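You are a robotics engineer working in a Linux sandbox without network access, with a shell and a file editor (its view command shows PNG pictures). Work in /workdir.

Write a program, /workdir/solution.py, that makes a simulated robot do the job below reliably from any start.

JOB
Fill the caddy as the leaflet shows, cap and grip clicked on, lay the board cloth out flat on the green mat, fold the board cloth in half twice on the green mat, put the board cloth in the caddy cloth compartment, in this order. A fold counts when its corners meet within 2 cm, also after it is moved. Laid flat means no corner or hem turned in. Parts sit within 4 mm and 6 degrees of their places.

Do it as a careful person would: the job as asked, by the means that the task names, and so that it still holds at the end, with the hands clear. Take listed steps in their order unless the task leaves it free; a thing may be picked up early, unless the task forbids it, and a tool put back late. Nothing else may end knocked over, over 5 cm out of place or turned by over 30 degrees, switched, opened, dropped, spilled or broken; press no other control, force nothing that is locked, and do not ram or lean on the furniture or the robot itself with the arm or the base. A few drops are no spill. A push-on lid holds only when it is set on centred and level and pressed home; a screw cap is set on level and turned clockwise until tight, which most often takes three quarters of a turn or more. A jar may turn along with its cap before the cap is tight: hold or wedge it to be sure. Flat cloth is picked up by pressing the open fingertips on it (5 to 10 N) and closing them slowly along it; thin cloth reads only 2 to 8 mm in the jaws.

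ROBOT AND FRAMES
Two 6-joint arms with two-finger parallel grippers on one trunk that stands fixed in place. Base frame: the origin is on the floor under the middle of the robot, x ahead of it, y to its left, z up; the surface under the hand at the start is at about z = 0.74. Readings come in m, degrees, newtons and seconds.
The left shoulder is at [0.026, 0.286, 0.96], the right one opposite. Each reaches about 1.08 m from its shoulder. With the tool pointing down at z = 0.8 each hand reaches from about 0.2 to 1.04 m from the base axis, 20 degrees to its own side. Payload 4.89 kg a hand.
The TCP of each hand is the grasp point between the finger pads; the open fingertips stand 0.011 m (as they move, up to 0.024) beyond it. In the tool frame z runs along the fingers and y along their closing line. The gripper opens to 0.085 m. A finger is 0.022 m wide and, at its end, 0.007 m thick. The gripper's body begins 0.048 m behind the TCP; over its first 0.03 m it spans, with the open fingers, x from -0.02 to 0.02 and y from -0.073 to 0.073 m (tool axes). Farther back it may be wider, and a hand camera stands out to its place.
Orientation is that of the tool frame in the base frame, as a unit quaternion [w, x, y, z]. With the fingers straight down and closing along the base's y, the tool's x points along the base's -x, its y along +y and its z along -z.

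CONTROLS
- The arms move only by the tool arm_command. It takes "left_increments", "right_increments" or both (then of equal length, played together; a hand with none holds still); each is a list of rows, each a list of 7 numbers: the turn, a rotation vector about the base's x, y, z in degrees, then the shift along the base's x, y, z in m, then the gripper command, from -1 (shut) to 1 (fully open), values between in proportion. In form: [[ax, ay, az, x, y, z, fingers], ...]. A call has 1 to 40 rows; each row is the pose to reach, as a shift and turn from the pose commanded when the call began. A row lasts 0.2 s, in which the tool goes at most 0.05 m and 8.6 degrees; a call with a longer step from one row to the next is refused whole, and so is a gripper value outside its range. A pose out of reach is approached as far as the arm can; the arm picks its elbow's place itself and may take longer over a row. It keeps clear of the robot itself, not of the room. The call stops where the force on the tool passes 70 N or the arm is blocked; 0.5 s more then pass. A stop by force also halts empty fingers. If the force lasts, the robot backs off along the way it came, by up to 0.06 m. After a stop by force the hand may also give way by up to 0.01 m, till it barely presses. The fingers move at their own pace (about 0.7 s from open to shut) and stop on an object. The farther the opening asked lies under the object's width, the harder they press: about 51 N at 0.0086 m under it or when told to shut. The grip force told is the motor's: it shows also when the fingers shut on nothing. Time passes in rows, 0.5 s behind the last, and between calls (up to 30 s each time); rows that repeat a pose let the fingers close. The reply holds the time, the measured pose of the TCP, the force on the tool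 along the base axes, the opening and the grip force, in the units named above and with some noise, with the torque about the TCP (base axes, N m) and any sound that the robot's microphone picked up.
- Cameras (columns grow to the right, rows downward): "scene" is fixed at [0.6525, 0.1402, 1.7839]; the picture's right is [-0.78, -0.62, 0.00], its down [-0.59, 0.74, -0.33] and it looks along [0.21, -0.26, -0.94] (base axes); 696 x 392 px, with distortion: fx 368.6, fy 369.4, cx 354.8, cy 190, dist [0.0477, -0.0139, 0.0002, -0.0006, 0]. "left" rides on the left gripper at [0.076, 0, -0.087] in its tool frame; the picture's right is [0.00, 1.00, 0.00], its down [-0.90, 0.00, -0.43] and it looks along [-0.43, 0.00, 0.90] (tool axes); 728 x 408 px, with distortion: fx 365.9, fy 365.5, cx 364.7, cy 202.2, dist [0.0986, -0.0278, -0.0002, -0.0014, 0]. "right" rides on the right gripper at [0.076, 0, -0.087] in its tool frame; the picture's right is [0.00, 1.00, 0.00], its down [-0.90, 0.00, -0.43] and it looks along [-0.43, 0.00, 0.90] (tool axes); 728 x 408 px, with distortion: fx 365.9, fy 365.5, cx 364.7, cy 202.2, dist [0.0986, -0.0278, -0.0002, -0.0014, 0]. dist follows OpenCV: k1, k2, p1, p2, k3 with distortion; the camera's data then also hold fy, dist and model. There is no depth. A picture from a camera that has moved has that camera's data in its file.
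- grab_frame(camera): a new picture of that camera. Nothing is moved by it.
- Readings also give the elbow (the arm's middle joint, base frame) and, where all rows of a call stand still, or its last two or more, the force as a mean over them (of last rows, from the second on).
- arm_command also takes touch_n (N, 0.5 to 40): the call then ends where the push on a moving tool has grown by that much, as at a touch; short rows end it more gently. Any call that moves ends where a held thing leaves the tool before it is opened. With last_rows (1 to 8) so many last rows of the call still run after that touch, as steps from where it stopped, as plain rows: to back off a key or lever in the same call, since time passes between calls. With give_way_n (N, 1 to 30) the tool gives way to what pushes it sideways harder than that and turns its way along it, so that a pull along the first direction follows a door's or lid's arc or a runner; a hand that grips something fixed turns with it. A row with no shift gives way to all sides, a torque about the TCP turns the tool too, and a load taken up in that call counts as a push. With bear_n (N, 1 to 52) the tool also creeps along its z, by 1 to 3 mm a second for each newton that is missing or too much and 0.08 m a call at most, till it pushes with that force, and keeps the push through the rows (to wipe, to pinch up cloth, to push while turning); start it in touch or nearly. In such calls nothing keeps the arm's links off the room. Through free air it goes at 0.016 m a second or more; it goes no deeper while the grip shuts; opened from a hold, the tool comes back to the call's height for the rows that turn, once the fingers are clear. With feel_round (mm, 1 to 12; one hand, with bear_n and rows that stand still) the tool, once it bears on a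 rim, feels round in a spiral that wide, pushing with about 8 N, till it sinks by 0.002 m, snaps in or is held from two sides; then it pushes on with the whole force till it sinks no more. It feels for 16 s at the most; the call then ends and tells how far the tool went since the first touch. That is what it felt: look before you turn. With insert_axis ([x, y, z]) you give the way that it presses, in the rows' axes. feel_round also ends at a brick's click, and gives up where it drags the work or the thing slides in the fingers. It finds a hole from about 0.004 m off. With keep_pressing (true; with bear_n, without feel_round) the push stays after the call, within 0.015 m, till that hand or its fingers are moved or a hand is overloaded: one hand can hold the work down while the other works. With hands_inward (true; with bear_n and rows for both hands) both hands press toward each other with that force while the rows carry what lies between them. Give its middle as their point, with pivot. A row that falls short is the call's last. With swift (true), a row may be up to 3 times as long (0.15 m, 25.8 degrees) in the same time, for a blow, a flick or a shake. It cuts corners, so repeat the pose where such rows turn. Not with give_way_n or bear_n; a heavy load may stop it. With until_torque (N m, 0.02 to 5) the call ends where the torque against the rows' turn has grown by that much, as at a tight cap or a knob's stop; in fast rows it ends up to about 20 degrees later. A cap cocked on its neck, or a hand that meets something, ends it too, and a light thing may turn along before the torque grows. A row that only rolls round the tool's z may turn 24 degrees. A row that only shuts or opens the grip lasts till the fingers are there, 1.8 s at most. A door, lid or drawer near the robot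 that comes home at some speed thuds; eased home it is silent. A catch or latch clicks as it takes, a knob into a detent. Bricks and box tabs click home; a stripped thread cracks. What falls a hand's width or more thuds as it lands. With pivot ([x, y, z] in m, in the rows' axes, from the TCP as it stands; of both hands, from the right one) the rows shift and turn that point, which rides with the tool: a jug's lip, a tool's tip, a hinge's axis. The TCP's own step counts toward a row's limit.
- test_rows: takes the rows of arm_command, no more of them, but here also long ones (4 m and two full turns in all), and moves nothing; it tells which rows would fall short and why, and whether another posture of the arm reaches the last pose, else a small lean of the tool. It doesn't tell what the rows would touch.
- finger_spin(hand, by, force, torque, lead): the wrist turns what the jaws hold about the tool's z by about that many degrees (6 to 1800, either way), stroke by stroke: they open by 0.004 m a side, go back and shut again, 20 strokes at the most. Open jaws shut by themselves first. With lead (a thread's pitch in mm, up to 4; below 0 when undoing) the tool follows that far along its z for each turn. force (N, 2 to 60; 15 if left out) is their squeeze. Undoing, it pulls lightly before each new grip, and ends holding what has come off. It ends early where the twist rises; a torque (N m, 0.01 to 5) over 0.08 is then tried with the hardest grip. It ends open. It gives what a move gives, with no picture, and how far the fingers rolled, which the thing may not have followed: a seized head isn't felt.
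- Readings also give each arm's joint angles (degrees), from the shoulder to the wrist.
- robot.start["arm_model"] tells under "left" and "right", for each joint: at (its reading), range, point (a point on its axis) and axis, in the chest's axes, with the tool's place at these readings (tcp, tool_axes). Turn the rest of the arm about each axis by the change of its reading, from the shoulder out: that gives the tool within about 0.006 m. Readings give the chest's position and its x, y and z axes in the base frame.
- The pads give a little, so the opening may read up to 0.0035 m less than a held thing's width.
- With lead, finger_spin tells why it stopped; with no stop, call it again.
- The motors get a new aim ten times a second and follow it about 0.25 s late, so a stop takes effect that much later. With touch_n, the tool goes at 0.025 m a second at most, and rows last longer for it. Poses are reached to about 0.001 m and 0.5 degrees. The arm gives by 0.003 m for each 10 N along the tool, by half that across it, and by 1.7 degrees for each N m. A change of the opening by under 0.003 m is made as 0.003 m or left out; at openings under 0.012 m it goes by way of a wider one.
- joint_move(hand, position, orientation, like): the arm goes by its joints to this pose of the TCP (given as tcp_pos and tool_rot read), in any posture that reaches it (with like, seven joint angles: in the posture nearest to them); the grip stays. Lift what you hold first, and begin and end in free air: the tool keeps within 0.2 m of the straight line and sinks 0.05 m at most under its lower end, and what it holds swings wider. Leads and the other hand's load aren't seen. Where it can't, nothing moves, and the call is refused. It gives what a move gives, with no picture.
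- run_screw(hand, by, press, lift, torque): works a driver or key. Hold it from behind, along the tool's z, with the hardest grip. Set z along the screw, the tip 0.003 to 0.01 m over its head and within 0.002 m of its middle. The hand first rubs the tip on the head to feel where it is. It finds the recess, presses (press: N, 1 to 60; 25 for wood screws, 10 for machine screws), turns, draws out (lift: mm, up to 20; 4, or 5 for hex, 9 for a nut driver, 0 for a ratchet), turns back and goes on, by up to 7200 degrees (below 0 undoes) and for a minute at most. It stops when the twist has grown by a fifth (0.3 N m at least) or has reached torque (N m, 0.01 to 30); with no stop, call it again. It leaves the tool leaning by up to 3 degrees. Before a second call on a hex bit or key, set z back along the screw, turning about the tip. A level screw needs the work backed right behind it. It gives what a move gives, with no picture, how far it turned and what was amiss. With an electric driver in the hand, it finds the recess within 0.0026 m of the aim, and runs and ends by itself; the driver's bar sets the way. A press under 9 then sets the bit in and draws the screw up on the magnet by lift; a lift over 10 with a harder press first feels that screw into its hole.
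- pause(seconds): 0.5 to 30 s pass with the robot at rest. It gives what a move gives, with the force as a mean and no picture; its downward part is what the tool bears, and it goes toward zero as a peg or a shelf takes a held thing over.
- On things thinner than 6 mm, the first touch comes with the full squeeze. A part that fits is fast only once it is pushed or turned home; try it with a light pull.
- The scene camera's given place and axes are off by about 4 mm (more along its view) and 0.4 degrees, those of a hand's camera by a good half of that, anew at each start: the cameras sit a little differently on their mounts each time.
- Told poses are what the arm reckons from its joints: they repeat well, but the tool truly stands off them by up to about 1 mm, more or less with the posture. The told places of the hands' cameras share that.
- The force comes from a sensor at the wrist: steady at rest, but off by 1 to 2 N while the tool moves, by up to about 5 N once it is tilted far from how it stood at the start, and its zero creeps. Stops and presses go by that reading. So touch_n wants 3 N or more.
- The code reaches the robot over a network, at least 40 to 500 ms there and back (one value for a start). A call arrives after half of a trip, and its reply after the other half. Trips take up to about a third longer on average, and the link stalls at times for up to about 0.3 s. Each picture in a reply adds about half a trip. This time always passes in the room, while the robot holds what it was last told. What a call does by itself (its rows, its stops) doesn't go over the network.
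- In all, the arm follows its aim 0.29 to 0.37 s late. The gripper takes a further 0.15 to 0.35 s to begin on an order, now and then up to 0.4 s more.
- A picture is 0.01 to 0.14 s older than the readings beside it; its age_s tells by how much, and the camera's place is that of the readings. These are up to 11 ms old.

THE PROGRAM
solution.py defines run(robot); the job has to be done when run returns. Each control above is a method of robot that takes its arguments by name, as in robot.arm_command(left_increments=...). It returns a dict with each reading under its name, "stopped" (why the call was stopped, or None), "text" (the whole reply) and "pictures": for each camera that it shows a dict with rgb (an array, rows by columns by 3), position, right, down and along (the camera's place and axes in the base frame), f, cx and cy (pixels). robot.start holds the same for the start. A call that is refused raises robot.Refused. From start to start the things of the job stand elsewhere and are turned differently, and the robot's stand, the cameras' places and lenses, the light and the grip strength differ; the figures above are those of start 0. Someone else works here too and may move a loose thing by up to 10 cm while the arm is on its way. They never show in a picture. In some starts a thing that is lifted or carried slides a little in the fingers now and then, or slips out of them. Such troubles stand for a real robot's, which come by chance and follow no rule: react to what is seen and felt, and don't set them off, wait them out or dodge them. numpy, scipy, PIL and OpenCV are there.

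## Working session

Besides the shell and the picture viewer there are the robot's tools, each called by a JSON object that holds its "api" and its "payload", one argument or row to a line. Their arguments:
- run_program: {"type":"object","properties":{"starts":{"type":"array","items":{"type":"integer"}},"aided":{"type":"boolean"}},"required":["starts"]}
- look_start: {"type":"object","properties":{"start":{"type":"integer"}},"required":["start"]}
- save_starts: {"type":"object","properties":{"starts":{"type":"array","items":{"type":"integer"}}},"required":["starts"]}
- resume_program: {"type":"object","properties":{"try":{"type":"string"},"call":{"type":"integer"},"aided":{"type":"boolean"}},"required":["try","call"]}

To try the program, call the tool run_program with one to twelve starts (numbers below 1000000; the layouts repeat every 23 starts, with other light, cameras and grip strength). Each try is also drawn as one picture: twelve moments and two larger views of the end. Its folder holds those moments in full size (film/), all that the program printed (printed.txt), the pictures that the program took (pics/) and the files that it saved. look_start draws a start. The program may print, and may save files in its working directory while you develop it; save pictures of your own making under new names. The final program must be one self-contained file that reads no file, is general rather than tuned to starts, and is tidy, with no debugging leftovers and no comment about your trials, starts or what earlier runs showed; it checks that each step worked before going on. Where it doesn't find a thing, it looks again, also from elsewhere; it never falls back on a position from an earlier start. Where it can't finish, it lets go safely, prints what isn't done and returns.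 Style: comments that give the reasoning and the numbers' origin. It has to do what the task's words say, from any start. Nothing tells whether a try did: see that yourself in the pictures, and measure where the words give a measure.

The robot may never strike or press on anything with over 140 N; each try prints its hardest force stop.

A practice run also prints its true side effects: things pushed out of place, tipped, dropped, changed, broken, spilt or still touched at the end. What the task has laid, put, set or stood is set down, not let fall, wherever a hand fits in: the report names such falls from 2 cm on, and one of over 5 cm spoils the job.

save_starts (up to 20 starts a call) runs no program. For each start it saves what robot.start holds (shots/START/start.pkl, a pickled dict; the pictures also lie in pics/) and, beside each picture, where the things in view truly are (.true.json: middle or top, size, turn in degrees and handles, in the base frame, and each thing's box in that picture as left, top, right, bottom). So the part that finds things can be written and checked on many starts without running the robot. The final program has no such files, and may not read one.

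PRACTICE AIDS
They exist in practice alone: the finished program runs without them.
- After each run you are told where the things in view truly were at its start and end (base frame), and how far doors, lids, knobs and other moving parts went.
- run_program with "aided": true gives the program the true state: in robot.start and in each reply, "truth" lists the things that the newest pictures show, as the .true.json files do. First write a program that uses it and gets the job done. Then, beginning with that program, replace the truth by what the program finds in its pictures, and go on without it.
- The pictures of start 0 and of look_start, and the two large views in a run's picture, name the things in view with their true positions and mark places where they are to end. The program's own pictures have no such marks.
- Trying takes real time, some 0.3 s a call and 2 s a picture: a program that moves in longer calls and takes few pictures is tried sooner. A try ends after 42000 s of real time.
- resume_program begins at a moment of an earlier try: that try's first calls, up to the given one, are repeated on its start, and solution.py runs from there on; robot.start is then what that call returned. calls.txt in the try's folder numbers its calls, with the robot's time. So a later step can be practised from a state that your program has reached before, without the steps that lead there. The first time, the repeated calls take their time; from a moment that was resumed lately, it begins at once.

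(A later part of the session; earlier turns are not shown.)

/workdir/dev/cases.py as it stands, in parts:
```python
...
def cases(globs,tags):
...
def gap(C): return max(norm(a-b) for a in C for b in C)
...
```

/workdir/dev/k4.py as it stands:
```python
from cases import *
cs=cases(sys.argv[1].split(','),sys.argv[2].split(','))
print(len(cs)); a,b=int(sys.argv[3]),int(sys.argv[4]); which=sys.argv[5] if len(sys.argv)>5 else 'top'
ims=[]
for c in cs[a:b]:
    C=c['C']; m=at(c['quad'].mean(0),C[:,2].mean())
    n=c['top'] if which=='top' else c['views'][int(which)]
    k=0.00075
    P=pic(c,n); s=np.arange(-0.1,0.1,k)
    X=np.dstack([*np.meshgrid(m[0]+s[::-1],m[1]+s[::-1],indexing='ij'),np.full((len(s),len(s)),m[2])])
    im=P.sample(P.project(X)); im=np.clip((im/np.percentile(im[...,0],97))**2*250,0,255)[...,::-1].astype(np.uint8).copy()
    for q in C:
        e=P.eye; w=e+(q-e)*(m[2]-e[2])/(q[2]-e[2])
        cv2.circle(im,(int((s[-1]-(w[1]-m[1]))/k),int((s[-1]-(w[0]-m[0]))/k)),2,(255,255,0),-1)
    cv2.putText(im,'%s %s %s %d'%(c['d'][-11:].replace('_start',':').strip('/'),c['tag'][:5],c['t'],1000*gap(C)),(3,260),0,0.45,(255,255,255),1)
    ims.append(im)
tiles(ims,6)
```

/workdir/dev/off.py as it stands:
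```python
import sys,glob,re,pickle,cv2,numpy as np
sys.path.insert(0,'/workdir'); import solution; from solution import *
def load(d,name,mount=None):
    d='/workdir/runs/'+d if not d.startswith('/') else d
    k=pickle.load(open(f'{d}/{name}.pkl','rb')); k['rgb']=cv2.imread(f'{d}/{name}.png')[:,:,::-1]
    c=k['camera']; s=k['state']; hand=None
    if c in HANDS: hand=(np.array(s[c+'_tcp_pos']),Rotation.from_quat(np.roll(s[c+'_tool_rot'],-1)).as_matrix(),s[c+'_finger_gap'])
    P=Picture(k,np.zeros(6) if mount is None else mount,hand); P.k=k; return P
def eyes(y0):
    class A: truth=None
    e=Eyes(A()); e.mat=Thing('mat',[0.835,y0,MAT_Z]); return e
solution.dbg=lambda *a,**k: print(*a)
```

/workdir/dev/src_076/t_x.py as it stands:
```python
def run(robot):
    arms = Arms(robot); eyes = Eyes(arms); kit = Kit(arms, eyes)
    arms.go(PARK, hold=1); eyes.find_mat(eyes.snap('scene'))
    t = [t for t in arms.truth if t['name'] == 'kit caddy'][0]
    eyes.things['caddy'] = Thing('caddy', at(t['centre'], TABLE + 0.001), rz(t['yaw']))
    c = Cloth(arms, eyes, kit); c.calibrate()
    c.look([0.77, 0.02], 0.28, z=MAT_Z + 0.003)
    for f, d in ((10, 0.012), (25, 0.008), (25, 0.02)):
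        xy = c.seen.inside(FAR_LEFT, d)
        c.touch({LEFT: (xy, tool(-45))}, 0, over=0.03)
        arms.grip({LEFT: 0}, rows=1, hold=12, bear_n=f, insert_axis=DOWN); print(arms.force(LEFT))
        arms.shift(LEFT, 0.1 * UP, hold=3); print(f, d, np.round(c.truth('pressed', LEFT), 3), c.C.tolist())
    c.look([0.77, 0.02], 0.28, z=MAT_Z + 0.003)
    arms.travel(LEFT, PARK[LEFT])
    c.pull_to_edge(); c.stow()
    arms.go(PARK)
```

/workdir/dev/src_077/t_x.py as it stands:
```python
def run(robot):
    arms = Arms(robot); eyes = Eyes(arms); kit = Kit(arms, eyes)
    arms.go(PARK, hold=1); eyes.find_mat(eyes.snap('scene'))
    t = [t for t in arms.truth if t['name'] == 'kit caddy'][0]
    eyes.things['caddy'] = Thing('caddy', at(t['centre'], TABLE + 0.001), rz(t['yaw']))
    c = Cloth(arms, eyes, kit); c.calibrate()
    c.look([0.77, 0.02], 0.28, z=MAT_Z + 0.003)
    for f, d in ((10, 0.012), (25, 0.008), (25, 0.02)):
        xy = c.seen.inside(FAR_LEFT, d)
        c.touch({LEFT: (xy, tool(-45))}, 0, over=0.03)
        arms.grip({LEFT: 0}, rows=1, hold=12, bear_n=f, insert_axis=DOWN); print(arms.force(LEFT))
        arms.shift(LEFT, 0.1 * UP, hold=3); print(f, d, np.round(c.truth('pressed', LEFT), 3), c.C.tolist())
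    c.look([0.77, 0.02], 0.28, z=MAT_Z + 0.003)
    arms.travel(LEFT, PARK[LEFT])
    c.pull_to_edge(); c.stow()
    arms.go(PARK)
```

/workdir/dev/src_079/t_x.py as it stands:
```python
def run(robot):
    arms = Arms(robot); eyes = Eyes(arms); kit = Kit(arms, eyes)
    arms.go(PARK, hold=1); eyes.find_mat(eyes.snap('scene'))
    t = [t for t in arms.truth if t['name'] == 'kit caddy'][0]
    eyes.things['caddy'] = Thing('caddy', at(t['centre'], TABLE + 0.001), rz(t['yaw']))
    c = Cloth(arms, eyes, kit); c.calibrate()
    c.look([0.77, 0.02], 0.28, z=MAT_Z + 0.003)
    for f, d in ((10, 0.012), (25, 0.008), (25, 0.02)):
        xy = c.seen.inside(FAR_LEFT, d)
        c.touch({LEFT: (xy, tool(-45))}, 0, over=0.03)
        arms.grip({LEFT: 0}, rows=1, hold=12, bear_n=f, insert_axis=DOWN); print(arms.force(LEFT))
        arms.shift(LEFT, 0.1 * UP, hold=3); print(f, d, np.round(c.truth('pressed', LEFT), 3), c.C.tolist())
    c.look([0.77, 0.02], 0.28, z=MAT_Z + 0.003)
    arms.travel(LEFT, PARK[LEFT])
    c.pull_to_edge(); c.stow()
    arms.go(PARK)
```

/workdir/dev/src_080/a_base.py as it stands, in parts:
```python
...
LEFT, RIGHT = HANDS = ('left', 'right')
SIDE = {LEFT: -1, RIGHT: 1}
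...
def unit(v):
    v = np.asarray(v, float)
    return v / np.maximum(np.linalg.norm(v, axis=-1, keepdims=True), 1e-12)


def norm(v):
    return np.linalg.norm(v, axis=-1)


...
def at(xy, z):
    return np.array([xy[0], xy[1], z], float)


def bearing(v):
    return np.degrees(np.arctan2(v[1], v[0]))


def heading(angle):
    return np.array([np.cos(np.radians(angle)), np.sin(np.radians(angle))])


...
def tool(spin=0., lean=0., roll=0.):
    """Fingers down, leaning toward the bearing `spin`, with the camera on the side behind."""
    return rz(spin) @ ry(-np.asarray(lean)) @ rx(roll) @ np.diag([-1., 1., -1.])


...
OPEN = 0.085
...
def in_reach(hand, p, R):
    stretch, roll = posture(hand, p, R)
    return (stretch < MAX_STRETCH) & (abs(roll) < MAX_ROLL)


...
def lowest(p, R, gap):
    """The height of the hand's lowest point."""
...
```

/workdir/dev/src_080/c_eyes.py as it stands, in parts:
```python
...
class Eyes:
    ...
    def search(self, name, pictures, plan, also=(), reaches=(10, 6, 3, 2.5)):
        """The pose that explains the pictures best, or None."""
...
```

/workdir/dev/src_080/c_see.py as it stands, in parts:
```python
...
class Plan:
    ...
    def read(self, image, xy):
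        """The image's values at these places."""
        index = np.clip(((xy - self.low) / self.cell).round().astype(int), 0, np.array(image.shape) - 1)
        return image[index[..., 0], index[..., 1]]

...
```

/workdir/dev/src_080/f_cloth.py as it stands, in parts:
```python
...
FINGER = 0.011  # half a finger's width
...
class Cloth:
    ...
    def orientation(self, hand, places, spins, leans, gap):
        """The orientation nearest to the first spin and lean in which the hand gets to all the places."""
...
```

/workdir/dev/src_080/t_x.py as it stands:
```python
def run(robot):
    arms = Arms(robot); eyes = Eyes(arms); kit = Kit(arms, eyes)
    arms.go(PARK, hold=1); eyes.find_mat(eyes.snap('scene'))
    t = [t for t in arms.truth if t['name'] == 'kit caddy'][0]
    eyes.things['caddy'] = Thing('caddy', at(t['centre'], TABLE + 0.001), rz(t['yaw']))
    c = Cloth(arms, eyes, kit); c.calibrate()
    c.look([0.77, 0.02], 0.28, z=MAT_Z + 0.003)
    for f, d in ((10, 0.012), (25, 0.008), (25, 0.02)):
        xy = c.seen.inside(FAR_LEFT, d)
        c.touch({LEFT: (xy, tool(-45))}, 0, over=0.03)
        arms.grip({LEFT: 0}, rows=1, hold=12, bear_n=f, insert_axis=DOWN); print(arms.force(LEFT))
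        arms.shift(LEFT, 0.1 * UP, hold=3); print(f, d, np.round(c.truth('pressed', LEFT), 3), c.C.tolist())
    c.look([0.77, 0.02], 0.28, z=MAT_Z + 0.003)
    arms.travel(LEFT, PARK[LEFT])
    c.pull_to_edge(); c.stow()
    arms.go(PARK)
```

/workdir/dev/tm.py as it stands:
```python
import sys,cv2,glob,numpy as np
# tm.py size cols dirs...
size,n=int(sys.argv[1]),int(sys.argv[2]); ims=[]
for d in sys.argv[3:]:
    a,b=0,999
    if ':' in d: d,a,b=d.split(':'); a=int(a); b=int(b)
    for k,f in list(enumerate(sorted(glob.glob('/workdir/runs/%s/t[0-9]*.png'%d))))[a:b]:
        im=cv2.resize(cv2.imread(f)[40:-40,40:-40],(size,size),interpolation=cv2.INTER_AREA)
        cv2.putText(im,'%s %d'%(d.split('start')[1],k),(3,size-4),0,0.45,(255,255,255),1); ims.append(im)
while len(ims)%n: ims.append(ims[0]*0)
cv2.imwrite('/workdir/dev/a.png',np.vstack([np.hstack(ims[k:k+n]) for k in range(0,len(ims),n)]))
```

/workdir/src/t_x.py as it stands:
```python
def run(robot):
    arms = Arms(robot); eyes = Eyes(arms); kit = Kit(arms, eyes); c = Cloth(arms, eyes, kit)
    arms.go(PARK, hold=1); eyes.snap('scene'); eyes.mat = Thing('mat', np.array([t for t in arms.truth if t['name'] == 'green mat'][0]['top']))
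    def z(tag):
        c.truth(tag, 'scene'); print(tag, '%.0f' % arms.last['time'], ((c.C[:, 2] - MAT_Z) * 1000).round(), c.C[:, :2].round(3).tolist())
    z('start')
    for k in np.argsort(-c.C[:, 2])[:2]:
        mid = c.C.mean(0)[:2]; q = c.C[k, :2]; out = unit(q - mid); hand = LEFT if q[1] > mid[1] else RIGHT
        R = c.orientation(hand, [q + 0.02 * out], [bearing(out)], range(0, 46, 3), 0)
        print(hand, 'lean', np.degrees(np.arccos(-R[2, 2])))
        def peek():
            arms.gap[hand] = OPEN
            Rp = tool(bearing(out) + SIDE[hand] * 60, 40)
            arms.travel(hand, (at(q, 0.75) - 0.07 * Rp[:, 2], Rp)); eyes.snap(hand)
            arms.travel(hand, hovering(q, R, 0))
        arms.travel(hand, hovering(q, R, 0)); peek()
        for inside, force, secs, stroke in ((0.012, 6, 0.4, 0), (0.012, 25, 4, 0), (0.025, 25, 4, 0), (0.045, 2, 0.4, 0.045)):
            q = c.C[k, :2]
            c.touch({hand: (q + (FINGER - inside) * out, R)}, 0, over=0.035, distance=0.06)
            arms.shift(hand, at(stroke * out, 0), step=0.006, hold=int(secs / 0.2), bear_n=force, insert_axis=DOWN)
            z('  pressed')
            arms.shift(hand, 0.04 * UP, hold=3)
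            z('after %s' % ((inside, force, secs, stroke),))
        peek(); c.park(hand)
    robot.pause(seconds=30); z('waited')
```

{"api": "resume_program", "payload": {
  "try": "080_start36",
  "call": 261,
  "aided": true
}}

```text
start 36: the program crashed; ended at 553 s after 3 calls; force stops 0; side effects: none; picture: runs/082_start36/film.png
truly, at the start (base frame, m): kit caddy middle [0.765, -0.077, 0.76], turned -157.0 degrees; kit pen middle [0.945, -0.428, 0.812], turned -90.0 degrees; kit pen middle [0.945, -0.336, 0.812], turned -90.0 degrees; kit pen middle [0.945, -0.474, 0.812], turned -90.0 degrees; kit pen middle [0.945, -0.382, 0.812], turned -90.0 degrees; cleaner bottle middle [0.974, -0.558, 0.798], turned 176.0 degrees; eraser pad middle [0.7, -0.323, 0.751], turned -18.0 degrees; spray cap middle [0.797, -0.525, 0.755], turned -133.0 degrees; eraser grip middle [0.837, -0.413, 0.751], turned 146.0 degrees; board cloth middle [0.836, 0.305, 0.762], its own corners [[0.749, 0.251, 0.743], [0.848, 0.287, 0.741], [0.877, 0.395, 0.743], [0.868, 0.23, 0.743]], 19% lying open; green mat top [0.835, 0.108, 0.742], turned -90.0 degrees; caddy cloth compartment top [0.744, -0.029, 0.746], turned -157.0 degrees
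truly, at the end (base frame, m): kit caddy middle [0.752, -0.287, 0.758], turned -90.0 degrees; kit pen middle [0.886, -0.204, 0.812], turned -10.0 degrees; kit pen middle [0.886, -0.24, 0.812], turned 41.0 degrees; kit pen middle [0.887, -0.276, 0.812], turned -1.0 degrees; kit pen middle [0.887, -0.312, 0.812], turned -6.0 degrees; cleaner bottle middle [0.857, -0.359, 0.803], turned -92.0 degrees; eraser pad middle [0.834, -0.251, 0.782], turned 90.0 degrees; spray cap middle [0.857, -0.359, 0.851], turned -39.0 degrees; eraser grip middle [0.834, -0.251, 0.797], turned -90.0 degrees; board cloth middle [0.809, 0.111, 0.743], its own corners [[0.958, 0.255, 0.751], [0.664, 0.261, 0.743], [0.661, -0.035, 0.743], [0.956, -0.035, 0.753]], 100% lying open; green mat top [0.835, 0.108, 0.742], turned -90.0 degrees; caddy cloth compartment top [0.7, -0.287, 0.744], turned -90.0 degrees
start 552 [ 9.  1.  1. 11.] [[0.958, 0.255], [0.664, 0.261], [0.661, -0.035], [0.956, -0.035]]
Traceback (most recent call last):
  File "solution.py", line 2218, in run
    print(hand, 'lean', np.degrees(np.arccos(-R[2, 2])))
                                              ~^^^^^^
TypeError: 'NoneType' object is not subscriptable
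```

```bash
cd /workdir; python3 - <<'E'
import re
s=open('src/t_x.py').read()
s=s.replace("[bearing(out)], range(0, 46, 3), 0)","[0, SIDE[hand] * 15], range(3, 46, 3), 0)")
s=s.replace("Rp = tool(bearing(out) + SIDE[hand] * 60, 40)","Rp = tool(SIDE[hand] * 35, 45)")
s=s.replace("q + (FINGER - inside) * out","q - inside * out + FINGER * unit(R[:2, 2])")
open('src/t_x.py','w').write(s)
E
dev/b.sh t_x.py; cd dev; python3 - <<'E'
from off import *
e=eyes(0.108); c=Cloth(None,e,None)
for hand,q,out in ((RIGHT,np.array([.956,-.035]),heading(-45)),(LEFT,np.array([.958,.255]),heading(45))):
    R=c.orientation(hand,[q+0.02*out],[0,SIDE[hand]*15],range(3,46,3),0); print(R[:,2]); Rp=tool(SIDE[hand]*35,45); print(in_reach(hand,at(q,.75)-0.07*Rp[:,2],Rp), lowest(at(q,.75)-0.07*Rp[:,2],Rp,OPEN))
E
```

```text
2235 ../solution.py
[ 0.309   0.     -0.9511]
True 0.7818198051533947
[ 0.1045  0.     -0.9945]
True 0.7818198051533947
```

{"api": "resume_program", "payload": {
  "try": "080_start36",
  "call": 261,
  "aided": true
}}

```text
start 36: the program ran to its end; ended at 714 s after 69 calls; force stops 0; side effects: none; picture: runs/083_start36/film.png
truly, at the start (base frame, m): kit caddy middle [0.765, -0.077, 0.76], turned -157.0 degrees; kit pen middle [0.945, -0.428, 0.812], turned -90.0 degrees; kit pen middle [0.945, -0.336, 0.812], turned -90.0 degrees; kit pen middle [0.945, -0.474, 0.812], turned -90.0 degrees; kit pen middle [0.945, -0.382, 0.812], turned -90.0 degrees; cleaner bottle middle [0.974, -0.558, 0.798], turned 176.0 degrees; eraser pad middle [0.7, -0.323, 0.751], turned -18.0 degrees; spray cap middle [0.797, -0.525, 0.755], turned -133.0 degrees; eraser grip middle [0.837, -0.413, 0.751], turned 146.0 degrees; board cloth middle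 [0.836, 0.305, 0.762], its own corners [[0.749, 0.251, 0.743], [0.848, 0.287, 0.741], [0.877, 0.395, 0.743], [0.868, 0.23, 0.743]], 19% lying open; green mat top [0.835, 0.108, 0.742], turned -90.0 degrees; caddy cloth compartment top [0.744, -0.029, 0.746], turned -157.0 degrees
truly, at the end (base frame, m): kit caddy middle [0.752, -0.287, 0.758], turned -90.0 degrees; kit pen middle [0.886, -0.204, 0.812], turned -10.0 degrees; kit pen middle [0.886, -0.24, 0.812], turned 41.0 degrees; kit pen middle [0.887, -0.276, 0.812], turned -1.0 degrees; kit pen middle [0.887, -0.312, 0.812], turned -6.0 degrees; cleaner bottle middle [0.857, -0.359, 0.803], turned -92.0 degrees; eraser pad middle [0.834, -0.251, 0.782], turned 90.0 degrees; spray cap middle [0.857, -0.359, 0.851], turned -39.0 degrees; eraser grip middle [0.834, -0.251, 0.797], turned -90.0 degrees; board cloth middle [0.861, 0.109, 0.743], its own corners [[1.01, 0.256, 0.75], [0.716, 0.256, 0.743], [0.714, -0.037, 0.743], [1.007, -0.035, 0.751]], 99% lying open; green mat top [0.835, 0.108, 0.742], turned -90.0 degrees; caddy cloth compartment top [0.7, -0.287, 0.744], turned -90.0 degrees
start 552 [ 9.  1.  1. 11.] [[0.958, 0.255], [0.664, 0.261], [0.661, -0.035], [0.956, -0.035]]
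right lean 17.999999999999986
  pressed 570 [9. 1. 1. 1.] [[0.958, 0.255], [0.664, 0.261], [0.661, -0.035], [0.957, -0.037]]
after (0.012, 6, 0.4, 0) 572 [9. 1. 1. 9.] [[0.958, 0.255], [0.664, 0.261], [0.661, -0.035], [0.957, -0.035]]
  pressed 582 [9. 1. 1. 1.] [[0.958, 0.255], [0.664, 0.261], [0.661, -0.035], [0.957, -0.037]]
after (0.012, 25, 4, 0) 584 [9. 1. 1. 9.] [[0.958, 0.255], [0.664, 0.261], [0.661, -0.035], [0.957, -0.035]]
  pressed 594 [ 9.  1.  1. 10.] [[0.958, 0.255], [0.664, 0.261], [0.661, -0.035], [0.956, -0.034]]
after (0.025, 25, 4, 0) 596 [9. 1. 1. 9.] [[0.958, 0.255], [0.664, 0.261], [0.661, -0.035], [0.956, -0.035]]
  pressed 604 [7. 1. 1. 9.] [[0.982, 0.228], [0.69, 0.233], [0.689, -0.06], [0.985, -0.064]]
after (0.045, 2, 0.4, 0.045) 606 [7. 1. 1. 9.] [[0.982, 0.229], [0.69, 0.233], [0.689, -0.06], [0.985, -0.063]]
left lean 8.999999999999984
  pressed 635 [0. 1. 1. 9.] [[0.983, 0.229], [0.69, 0.233], [0.689, -0.06], [0.985, -0.063]]
after (0.012, 6, 0.4, 0) 637 [6. 1. 1. 9.] [[0.982, 0.229], [0.69, 0.233], [0.689, -0.06], [0.985, -0.063]]
  pressed 647 [0. 1. 1. 9.] [[0.983, 0.229], [0.69, 0.233], [0.689, -0.06], [0.985, -0.063]]
after (0.012, 25, 4, 0) 649 [6. 1. 1. 9.] [[0.982, 0.229], [0.69, 0.233], [0.689, -0.06], [0.985, -0.063]]
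  pressed 659 [4. 1. 1. 9.] [[0.983, 0.229], [0.69, 0.233], [0.689, -0.06], [0.985, -0.063]]
after (0.025, 25, 4, 0) 661 [7. 1. 1. 9.] [[0.982, 0.229], [0.69, 0.233], [0.689, -0.06], [0.985, -0.063]]
  pressed 668 [10.  1.  1.  9.] [[1.01, 0.257], [0.716, 0.256], [0.714, -0.037], [1.007, -0.035]]
after (0.045, 2, 0.4, 0.045) 670 [8. 1. 1. 9.] [[1.01, 0.256], [0.716, 0.256], [0.714, -0.037], [1.007, -0.035]]
waited 682 [8. 1. 1. 9.] [[1.01, 0.256], [0.716, 0.256], [0.714, -0.037], [1.007, -0.035]]
```

```bash
cd /workdir/dev; cat > k7.py <<'E'
from cases import *
cs=cases(sys.argv[1].split(','),sys.argv[2].split(','))
rows=[]
for c in cs:
    C=c['C']; q=c['quad']; s=norm(np.roll(q,-1,0)-q)*1000
    if gap(C)>0.06 or abs(s-150).max()>25: continue
    rows.append((s[2],s[0],s[1],s[3],np.ptp(C[:,1])*1000,np.ptp(C[:,0])*1000,np.ptp(C[:,2])*1000,gap(C)*1000,c['d'][-11:],c['tag']))
for r in sorted(rows): print('far %3.0f near %3.0f left %3.0f right %3.0f | dy %2.0f dx %2.0f dz %2.0f max %2.0f %s %s'%r)
E
python3 k7.py 077,078,079,080 FOLD2
```

```text
far 141 near 149 left 153 right 151 | dy  8 dx  8 dz  6 max 11 /079_start7 FOLD2
far 144 near 147 left 152 right 151 | dy 10 dx  8 dz  5 max 12 079_start12 FOLD2
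far 144 near 147 left 152 right 155 | dy 23 dx 16 dz  6 max 27 /079_start9 FOLD2
far 144 near 145 left 150 right 150 | dy 16 dx  9 dz  7 max 16 080_start24 FOLD2
far 145 near 146 left 150 right 148 | dy 10 dx  6 dz 15 max 17 080_start33 FOLD2
far 145 near 148 left 151 right 147 | dy  7 dx  7 dz 18 max 19 080_start14 FOLD2
far 147 near 146 left 149 right 149 | dy  6 dx  5 dz 11 max 13 077_start43 FOLD2
far 147 near 146 left 151 right 151 | dy  9 dx  6 dz  4 max 10 080_start41 FOLD2
far 147 near 144 left 148 right 153 | dy 11 dx  6 dz 15 max 15 /079_start3 FOLD2
far 148 near 147 left 151 right 148 | dy 13 dx 12 dz  7 max 18 080_start27 FOLD2
far 149 near 142 left 146 right 155 | dy 37 dx  5 dz 13 max 38 077_start28 FOLD2
far 149 near 145 left 151 right 150 | dy 13 dx  9 dz 20 max 25 079_start10 FOLD2
far 149 near 146 left 148 right 154 | dy 10 dx  4 dz  5 max 10 /079_start2 FOLD2
far 149 near 147 left 150 right 149 | dy 11 dx  6 dz 10 max 13 077_start29 FOLD2
far 150 near 147 left 150 right 149 | dy  9 dx  4 dz  6 max  9 077_start35 FOLD2
far 151 near 144 left 152 right 151 | dy 12 dx  4 dz  6 max 13 080_start31 FOLD2
far 151 near 144 left 148 right 151 | dy 16 dx  6 dz  6 max 18 080_start36 FOLD2
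far 152 near 145 left 149 right 151 | dy  8 dx  7 dz  6 max 10 077_start42 FOLD2
far 152 near 148 left 148 right 151 | dy 11 dx  6 dz 15 max 18 080_start23 FOLD2
far 152 near 146 left 155 right 152 | dy 11 dx 13 dz 14 max 18 /079_start6 FOLD2
far 152 near 143 left 150 right 151 | dy 17 dx  2 dz 18 max 23 080_start25 FOLD2
far 152 near 144 left 148 right 157 | dy 21 dx  5 dz 20 max 22 080_start23 FOLD2
far 152 near 146 left 150 right 153 | dy 14 dx  5 dz  6 max 14 /079_start7 FOLD2
far 154 near 144 left 150 right 150 | dy 25 dx  7 dz  7 max 26 077_start39 FOLD2
far 154 near 144 left 151 right 147 | dy 13 dx  5 dz 15 max 19 /079_start5 FOLD2
far 154 near 145 left 149 right 155 | dy 18 dx  5 dz 22 max 22 080_start20 FOLD2
far 155 near 148 left 156 right 129 | dy 26 dx  6 dz 16 max 30 080_start41 FOLD2
far 155 near 142 left 157 right 151 | dy 15 dx 12 dz  8 max 18 077_start35 FOLD2
```

```bash
cd /workdir; for s in 23 25 27 33 36 38; do grep -B4 -E "^spoilt" runs/080_start$s/log.txt | grep -E "pinched|LOST" | cut -c1-130 | sed "s/^/$s /"; done; python3 dev/tm.py 190 8 080_start27:5:22 080_start14:3:18 080_start23:2:10
```

```text
23   pinched [('left', [0.8866, 0.1287, 0.7436], 0.0), ('right', [0.6435, -0.0667, 0.7445], 0.0031)]
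23   pinched [('left', [0.8879, 0.1299, 0.7445], 0.0067), ('right', [0.6381, -0.0751, 0.7425], 0.0161)]
25   pinched [('left', [0.7955, 0.1341, 0.7448], 0.0021), ('right', [0.6643, -0.0354, 0.7468], 0.0007)]
27   pinched [('left', [0.7692, 0.2074, 0.7432], 0.0183), ('right', [0.7629, -0.0211, 0.7463], 0.0132)]
27   pinched [('left', [0.7671, 0.2202, 0.744], 0.0024), ('right', [0.7651, -0.0123, 0.7453], 0.0071)]
27 LOST [0.0024, 0.0] stopped in row 4 (right hand): the held thing left the tool; the commanded pose is now the measured one
27   pinched [('left', [0.7536, 0.2275, 0.7447], 0.0136), ('right', [0.7599, -0.018, 0.7459], 0.0239)]
27   pinched [('left', [0.9331, 0.2253, 0.7428], 0.0), ('right', [0.812, 0.0191, 0.746], 0.0064)]
33   pinched [('left', [0.951, 0.1783, 0.744], 0.002), ('right', [0.7956, 0.0573, 0.7455], 0.0076)]
33 LOST [0.002, 0.0] stopped in row 5 (right hand): the held thing left the tool; the commanded pose is now the measured one
36   pinched [('left', [0.7713, 0.2117, 0.7457], 0.0), ('right', [0.7101, 0.0405, 0.7476], 0.002)]
36   pinched [('left', [0.7709, 0.2242, 0.7448], 0.0068), ('right', [0.7638, -0.0175, 0.7461], 0.0068)]
36 LOST [0.002, 0.0] stopped in row 9 (right hand): the held thing left the tool; the commanded pose is now the measured one
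38   pinched [('left', [0.8659, 0.1572, 0.7448], 0.0), ('right', [0.6786, 0.0395, 0.7468], 0.0053)]
38   pinched [('left', [0.7536, 0.2112, 0.7446], 0.0), ('right', [0.7014, 0.0167, 0.7463], 0.0053)]
38   pinched [('left', [0.8683, 0.2044, 0.7451], 0.0075), ('right', [0.86, 0.0221, 0.7464], 0.0073)]
38 LOST [0.0, 0.0067] stopped in row 5 (left hand): the held thing left the tool; the commanded pose is now the measured one
38   pinched [('left', [0.7672, 0.2333, 0.7448], 0.002), ('right', [0.7523, -0.0024, 0.7459], 0.0015)]
38 LOST [0.002, 0.0008] None
38   pinched [('left', [0.7561, 0.265, 0.7468], 0.008), ('right', [0.6808, 0.0256, 0.7454], 0.0073)]
38 LOST [0.0035, 0.0] stopped in row 5 (right hand): the held thing left the tool; the commanded pose is now the measured one
38   pinched [('left', [0.7912, 0.1176, 0.7455], 0.002), ('right', [0.6814, -0.0325, 0.7467], 0.0085)]
38 LOST [0.002, 0.0] stopped in row 5 (right hand): the held thing left the tool; the commanded pose is now the measured one
38   pinched [('left', [0.7093, 0.2253, 0.7458], 0.0), ('right', [0.823, 0.0308, 0.7454], 0.002)]
```

View /workdir/dev/a.png

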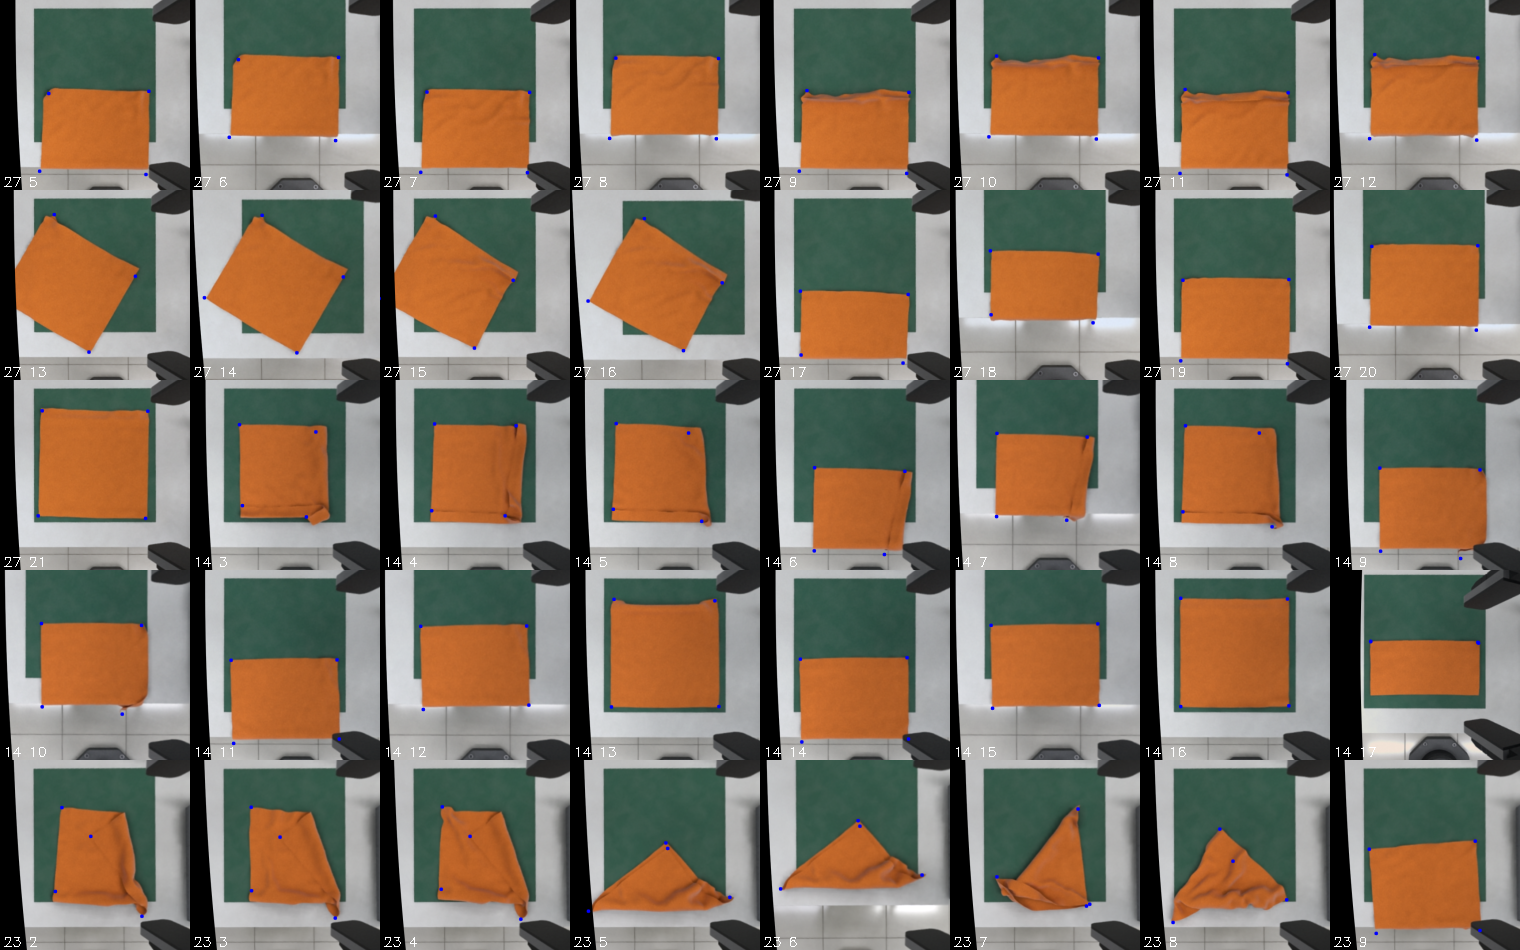

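```bash
cd /workdir; cat > dev/pin.py <<'E'
import sys,glob,re,ast,numpy as np,collections
rows=[]
for g in sys.argv[1].split(','):
  for d in sorted(glob.glob('/workdir/runs/%s_start*'%g)):
    try: L=open(d+'/log.txt').read().split('\n')
    except FileNotFoundError: continue
    act=None;cur=None
    for l in L:
        if l.startswith('HANG'): act='H';cur=None
        elif l.startswith(('TRUE look',)): act=None
        if l.startswith('  pinched') and act: cur=ast.literal_eval(l[10:].replace('np.float64',''))
        elif cur and l.startswith(('LOST','  stretched','spoilt')):
            o=ast.literal_eval(re.search(r'\[.*?\]',l)[0]) if not l.startswith('spoilt') else [None,None]
            for c,x in zip(cur,o): rows.append((c[2],x,c[0],c[1][2],d[-11:]))
            cur=None
for lo,hi in ((0,.001),(.001,.003),(.003,.005),(.005,.0065),(.0065,.009),(.009,.012),(.012,1)):
    r=[x for x in rows if lo<=x[0]<hi]
    print(lo,hi,len(r),'left',sum(x[2]=='left' for x in r),'lost',sum(x[1] is not None and x[1]<.001 for x in r),'after',collections.Counter(round(x[1]*1000) for x in r if x[1] is not None).most_common(6))
print(collections.Counter(x[4] for x in rows if x[0]>.0065))
E
python3 dev/pin.py 076,077,079,080
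```

```text
0 0.001 11 left 8 lost 0 after []
0.001 0.003 369 left 200 lost 3 after [(2, 344), (3, 14), (1, 6)]
0.003 0.005 46 left 18 lost 0 after [(3, 25), (4, 13), (2, 5), (5, 1)]
0.005 0.0065 37 left 14 lost 0 after [(2, 21), (5, 6), (4, 3), (3, 3), (6, 1)]
0.0065 0.009 54 left 20 lost 8 after [(2, 25), (0, 8), (4, 7), (3, 7), (7, 2), (8, 2)]
0.009 0.012 2 left 0 lost 0 after [(10, 1), (9, 1)]
0.012 1 7 left 3 lost 0 after []
Counter({'080_start27': 8, '080_start23': 6, '080_start38': 6, '079_start10': 5, '080_start36': 5, '077_start37': 3, '079_start11': 3, '079_start13': 3, '080_start25': 3, '076_start15': 2, '/076_start9': 2, '/079_start6': 2, '/079_start9': 2, '080_start20': 2, '080_start41': 2, '/076_start0': 1, '/076_start3': 1, '/076_start4': 1, '080_start33': 1})
```

```bash
cd /workdir; for d in runs/079_start* runs/080_start*; do grep -E "^(EDGE|  faces|PICK (mode|inside|drift))" $d/log.txt | sed -E 's/\[array.*//; s/PICK [a-z]+ //' | tr '\n' ' ' | sed "s/\(faces [^]]*\]\)/\1\n/g" | sed "s|^|${d:5} |"; done | grep EDGE; echo; for s in 25 41 36 27 20 14 23; do echo $s; grep -E "^(EVEN|FOLD2|STOWED)" runs/080_start$s/log.txt | tr '\n' ' ' | sed 's/EVEN est//g; s/\. */ /g' | tr -s ' '; echo; done
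```

```text
079_start10 one 0.0380 EDGE [0.046] [[0.553, -0.038], [0.579, 0.1]]   faces [0.0032, 0.0032]
079_start10   079_start12 one 0.0380 EDGE [0.021] [[0.568, -0.054], [0.571, 0.092]]   faces [0.0067, 0.0049]
079_start12   one 0.0380 EDGE [0.046] [[0.57, -0.046], [0.587, 0.085]]   faces [0.0017, 0.0029]
079_start12   079_start2 wide 0.0380 EDGE [0.023] [[0.57, -0.041], [0.572, 0.102]]   faces [0.0082, 0.0082]
079_start2   079_start3 wide 0.0380 EDGE [0.024] [[0.57, 0.062], [0.579, 0.203]]   faces [0.0036, 0.0036]
079_start3   narrow 0.0380 079_start5 wide 0.0380 EDGE [0.029] [[0.571, -0.053], [0.57, 0.091]]   faces [0.0032, 0.0029]
079_start5   079_start6 wide 0.0380 EDGE [0.042] [[0.569, -0.043], [0.571, 0.096]]   faces [0.0039, 0.0036]
079_start6   079_start7 wide 0.0380 EDGE [0.021] [[0.568, -0.051], [0.566, 0.097]]   faces [0.0032, 0.0029]
079_start7   wide 0.0300 EDGE [0.045] [[0.564, -0.039], [0.566, 0.113]]   faces [0.0036, 0.0051]
079_start7   narrow 0.0300 079_start9 narrow 0.0300 EDGE [0.02] [[0.572, -0.055], [0.553, 0.088]]   faces [0.0036, 0.0028]
079_start9   wide 0.0380 080_start14 wide 0.0260 0.0120 EDGE [0.029] [[0.601, -0.043], [0.567, 0.101]]   faces [0.0, 0.0]
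080_start14   080_start20 wide 0.0310 0.0120 EDGE [0.026] [[0.578, -0.043], [0.575, 0.101]]   faces [0.0033, 0.0]
080_start20   080_start23 mid 0.0260 0.0120 EDGE [0.019] [[0.585, -0.052], [0.577, 0.09]]   faces [0.0017, 0.0]
080_start23   wide 0.0260 -0.0150 EDGE [0.011] [[0.561, -0.054], [0.558, 0.093]]   faces [0.0041, 0.0031]
080_start23   080_start24 wide 0.0260 0.0120 EDGE [0.01] [[0.567, -0.04], [0.571, 0.106]]   faces [0.0036, 0.0026]
080_start24   080_start25 one 0.0310 -0.0150 EDGE [0.025] [[0.559, -0.047], [0.557, 0.095]]   faces [0.0039, 0.0032]
080_start25   080_start27 one 0.0260 0.0120 EDGE [0.018] [[0.57, -0.044], [0.569, 0.101]]   faces [0.0028, 0.0028]
080_start27   080_start31 wide 0.0260 0.0120 EDGE [0.017] [[0.568, -0.05], [0.574, 0.095]]   faces [0.0035, 0.0049]
080_start31   080_start33 mid 0.0310 0.0120 EDGE [0.019] [[0.573, -0.028], [0.583, 0.118]]   faces [0.0, 0.0024]
080_start33   080_start36 one 0.0310 -0.0150 EDGE [0.015] [[0.563, -0.042], [0.56, 0.101]]   faces [0.0077, 0.0032]
080_start36   080_start41 wide 0.0310 -0.0150 EDGE [0.023] [[0.563, -0.047], [0.56, 0.095]]   faces [0.004, 0.0032]
080_start41   wide 0.0260 -0.0150 EDGE [0.01] [[0.56, -0.047], [0.559, 0.098]]   faces [0.0048, 0.0036]

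25
FOLD2 [0 023] 824 22 [ 4 -18 12 ] true 23 9 [-7 -3 5 ] true 17 STOWED [0 034] 957 24 [-20 11 5 ] true 34 23 [-18 14 5 ] true 34 12 [-4 11 5 ] true 33 106 [ 98 -38 9 ] true 33 
41
FOLD2 [0 03] 844 28 [ -3 -27 5 ] true 30 16 [ -5 -15 5 ] true 22 12 [-6 -8 6 ] true 21 STOWED [0 027] 980 22 [-19 9 8 ] true 27 22 [-18 10 7 ] true 27 13 [-8 7 7 ] true 27 67 [ 63 -23 5 ] true 26 FOLD2 [0 01] 1332 7 [-6 2 3 ] true 10 7 [-6 3 3 ] true 8 7 [-6 2 2 ] true 10 10 [-5 -8 1 ] true 12 STOWED [0 014] 1489 5 [-5 1 1 ] true 14 
36
FOLD2 [0 018] 1577 18 [ 9 -15 3 ] true 18 13 [-13 -1 3 ] true 16 8 [ 4 -6 2 ] true 16 STOWED [0 02] 1730 20 [-19 -2 5 ] true 20 19 [-18 1 6 ] true 20 14 [11 -1 9 ] true 17 16 [-14 4 6 ] true 19 
27
FOLD2 [0 018] 1138 10 [ 3 -8 6 ] true 18 STOWED [0 024] 1240 22 [-5 20 8 ] true 24 8 [ 1 -6 4 ] true 19 
20
FOLD2 [0 037] 791 FOLD2 [0 022] 1140 23 [ 0 -17 16 ] true 22 18 [ 4 -17 5 ] true 27 12 [-12 -0 0 ] true 27 9 [-7 -5 4 ] true 23 
14
FOLD2 [0 019] 1043 23 [-9 4 21 ] true 19 13 [-7 -8 8 ] true 18 
23
FOLD2 [0 022] 917 19 [ -2 -16 10 ] true 22 12 [-9 0 9 ] true 24 13 [-4 -6 11 ] true 22 FOLD2 [0 018] 1422 10 [-6 6 5 ] true 18 9 [-4 6 6 ] true 11 7 [ 6 -2 4 ] true 10 12 [-9 8 1 ] true 10 STOWED [0 047] 1586 5 [-3 1 3 ] true 47 
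```

```bash
cd /workdir; cat > dev/ev.py <<'E'
import sys,glob,re,ast,numpy as np
np.set_printoptions(linewidth=200)
for d in sorted(glob.glob('/workdir/runs/%s_start*'%sys.argv[1])):
    last=None; order=None
    try: L=open(d+'/log.txt').read().split('\n')
    except FileNotFoundError: continue
    for l in L:
        m=re.match(r'TRUE (\w+) (\d+) (\[\[.*\]\]) open',l)
        if m:
            C=np.array(ast.literal_eval(m[3])); tag=m[1]
            if tag=='look': last=C
            if tag in ('FOLD2','STOWED'): ref=C.mean(0); ref[2]=0.742; print(d[-11:],tag)
            if tag=='even': txt='   '+' '.join('%4d%4d%3d |'%tuple(q) for q in ((C[order]-ref)*1000).round().astype(int))
        if l.startswith('EVEN'): print(txt,l[5:].replace('.',''))
        if l.startswith('FLAT') and last is not None:
            c=last-last.mean(0); f=lambda sx,sy:int(np.argmax(c[:,0]*sx+c[:,1]*sy))
            order=[f(1,1),f(-1,1),f(-1,-1),f(1,-1)]
E
python3 dev/ev.py 080
```

```text
080_start14 FOLD2
     -1  -2  1 |    3   5  3 |    1  -1 16 |   -4  -2 19 | est 23 [-9  4 21] true 19
     -1  -2  1 |    6   1  2 |    5  -4 14 |    1  -8 17 | est 13 [-7 -8  8] true 18
080_start20 FOLD2
080_start20 FOLD2
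     -2  -4  1 |    1  -2 11 |    3  12 13 |   -2  -6 23 | est 23 [  0 -17  16] true 22
     -2  -4  1 |    0   9  4 |   -1  23  4 |   -3   7 14 | est 18 [  4 -17   5] true 27
     -2  -4  1 |    0   9  2 |   -2  23  3 |  -10  20  8 | est 12 [-12  -0   0] true 27
     -2  -4  1 |    5   5  1 |    6  18  1 |    0  15  9 | est 9 [-7 -5  4] true 23
080_start23 FOLD2
      0 -10  1 |    2   3  1 |    1  11  8 |   -3  -5 21 | est 19 [ -2 -16  10] true 22
      0 -10  1 |    2   4  1 |    1  12  8 |   -4   6 19 | est 12 [-9  0  9] true 24
      0 -10  1 |    2   4  1 |    5   9  7 |    1   2 19 | est 13 [-4 -6 11] true 22
080_start23 FOLD2
     -1  -6  1 |    4  -3  2 |   -2   5 15 |   -1   3 16 | est 10 [-6  6  5] true 18
     -1  -4  1 |    6  -6  2 |    3  -2  9 |    1  -1 10 | est 9 [-4  6  6] true 11
     -1  -4  1 |    7  -9  3 |    3  -6  7 |    3  -4  9 | est 7 [ 6 -2  4] true 10
     -1  -4  1 |    6  -8  3 |    2  -6  8 |   -1  -3  8 | est 12 [-9  8  1] true 10
080_start23 STOWED
    -24 -24  5 |    9   9  3 |   10   7 12 |    7   9 11 | est 5 [-3  1  3] true 47
080_start24 FOLD2
     -6   1  1 |    3   3  5 |    0   7  5 |    1  -9  8 | est 17 [ -1 -17   2] true 16
     -6   0  2 |    3   3  5 |   -1  11  4 |   -3   3  7 | est 9 [-2 -7  4] true 12
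080_start24 STOWED
     -4  -4  5 |   -1   3  7 |    2   2  9 |    2   0 12 | est 5 [1 4 3] true 10
     -5 -13  4 |   -1  -6  6 |    2  -7  8 |    2  -9 10 | est 5 [ 4 -0  2] true 10
     -9 -18  4 |   -5 -10  6 |   -2 -12  7 |   -3 -14  9 | est 5 [ 5 -1  1] true 10
    -15 -20  4 |  -11 -13  6 |   -8 -15  7 |   -8 -16  9 | est 6 [5 0 2] true 9
080_start25 FOLD2
     -1  -5  1 |   -1  10  3 |    0   2 14 |    1  -7 19 | est 22 [  4 -18  12] true 23
     -1  -5  1 |   -1  10  3 |    0   7  7 |   -6   6 13 | est 9 [-7 -3  5] true 17
080_start25 STOWED
      5 -13  3 |    4   2  5 |    5  -1 13 |  -16  12 12 | est 24 [-20  11   5] true 34
     21 -34  3 |   22 -19  4 |   22 -23 13 |    3  -6 11 | est 23 [-18  14   5] true 34
     33 -55  3 |   37 -41  4 |   37 -44 13 |   21 -25 10 | est 12 [-4 11  5] true 33
     34 -70  3 |   37 -57  3 |   37 -59 14 |   24 -40 11 | est 106 [ 98 -38   9] true 33
080_start27 FOLD2
     -8   7  1 |    4   4  1 |    2  -4  8 |    3  -7  8 | est 10 [ 3 -8  6] true 18
080_start27 STOWED
     -8   6  9 |   -8   2  3 |    8  -3 21 |    6  -5 22 | est 22 [-5 20  8] true 24
      0 -17  3 |   18 -23  3 |   16 -26  5 |   12 -27  8 | est 8 [ 1 -6  4] true 19
080_start31 FOLD2
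     -1  -6  1 |    1  -2  3 |    2   6  5 |   -2   1  7 | est 8 [-4 -7  3] true 13
080_start31 STOWED
     -6   0  3 |    1  -2  3 |    4   0  4 |    0   1 11 | est 8 [-6  3  4] true 10
     -2  -7  3 |    5  -9  3 |    9  -8  4 |    4  -7 10 | est 4 [-2  3  3] true 11
      0 -14  3 |    6 -17  3 |   10 -15  4 |    5 -14  9 | est 4 [0 2 3] true 10
      0 -19  3 |    6 -22  3 |   10 -21  4 |    5 -19  9 | est 5 [-0  3  4] true 10
080_start33 FOLD2
     -1  -5  1 |   -3   6  1 |    3   2  2 |    1  -3 16 | est 16 [ 8 -9 10] true 17
     -1  -5  1 |   -3   6  1 |    3   3  2 |   -5   3 12 | est 12 [-11   4   3] true 14
     -1  -5  1 |   -3   6  1 |    3   3  2 |    1  -3 12 | est 13 [ 7 -9  5] true 14
     -1  -5  1 |   -3   6  1 |    2   3  2 |   -4   3 12 | est 12 [-10   4   3] true 13
080_start36 FOLD2
     -1  -6  1 |   -3   9  2 |    2   3  1 |    3  -7  7 | est 18 [  9 -15   3] true 18
     -1  -6  1 |   -4  10  2 |    2   5  1 |   -8   3  8 | est 13 [-13  -1   3] true 16
     -1  -6  1 |   -4  10  2 |    4   4  1 |    1  -1  6 | est 8 [ 4 -6  2] true 16
080_start36 STOWED
     -4  -5  3 |    6   5  4 |    8  -1  4 |  -12   1  8 | est 20 [-19  -2   5] true 20
     13 -10  3 |   24  -2  3 |   25  -8  3 |    6  -4  8 | est 19 [-18   1   6] true 20
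     28 -17  5 |   35  -9  3 |   35 -13  4 |   21 -11 12 | est 14 [11 -1  9] true 17
     16 -19  4 |   26 -12  5 |   27 -16  5 |    9 -13  8 | est 16 [-14   4   6] true 19
080_start41 FOLD2
      0   5  4 |    4  13  5 |   -2  -7 16 |   -1 -12 20 | est 28 [ -3 -27   5] true 30
      0   6  2 |    3  24  2 |    0   9 11 |   -4  11 18 | est 16 [ -5 -15   5] true 22
      0   6  1 |    3  27  1 |    1  16  8 |   -3  20 16 | est 12 [-6 -8  6] true 21
080_start41 STOWED
      3 -11  9 |    6   3  9 |    5   2 18 |  -15   7 17 | est 22 [-19   9   8] true 27
     19 -29  6 |   25 -17  7 |   24 -17 15 |    4  -9 16 | est 22 [-18  10   7] true 27
     35 -47  5 |   41 -36  3 |   41 -36 15 |   23 -26 17 | est 13 [-8  7  7] true 27
     39 -59  5 |   41 -50  3 |   39 -48 21 |   29 -39 18 | est 67 [ 63 -23   5] true 26
080_start41 FOLD2
     -2  -4  1 |    3  -2  2 |    1   5  2 |   -3   0  5 | est 7 [-6  2  3] true 10
     -2  -4  1 |    5  -4  1 |    4   1  3 |    0  -3  5 | est 7 [-6  3  3] true 8
     -2  -4  1 |    7  -7  1 |    8  -3  2 |    3  -8  5 | est 7 [-6  2  2] true 10
     -2  -4  1 |    7  -7  1 |   10  -6  2 |    5 -12  5 | est 10 [-5 -8  1] true 12
080_start41 STOWED
     -9   1  3 |    2   0  3 |    5   2  4 |    1  -3  7 | est 5 [-5  1  1] true 14
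```

```bash
cd /workdir/dev; python3 k4.py 080,077 FOLD2 0 18; grep -A3 "TRUE laid" ../runs/080_start20/log.txt | head -5 | cut -c1-220
```

```text
20
TRUE laid 778 [[0.849, 0.09, 0.745], [0.849, 0.095, 0.743], [0.843, 0.063, 0.744], [0.844, 0.057, 0.743]] open 0.2700 top 0.7720 pairs [5, 6, 28, 33, 33, 38]
  pic v079_left 790.7000
TRUE look 791 [[0.846, 0.091, 0.745], [0.846, 0.095, 0.743], [0.842, 0.062, 0.744], [0.844, 0.058, 0.743]] open 0.2600 top 0.7730 pairs [4, 5, 29, 33, 33, 37]
  seen area 0.0223 quad [[0.717, -0.06], [0.688, 0.088], [0.86, 0.094], [0.83, -0.062]] sides [151 172 159 113] missing [ 4 13 15 11]
--
```

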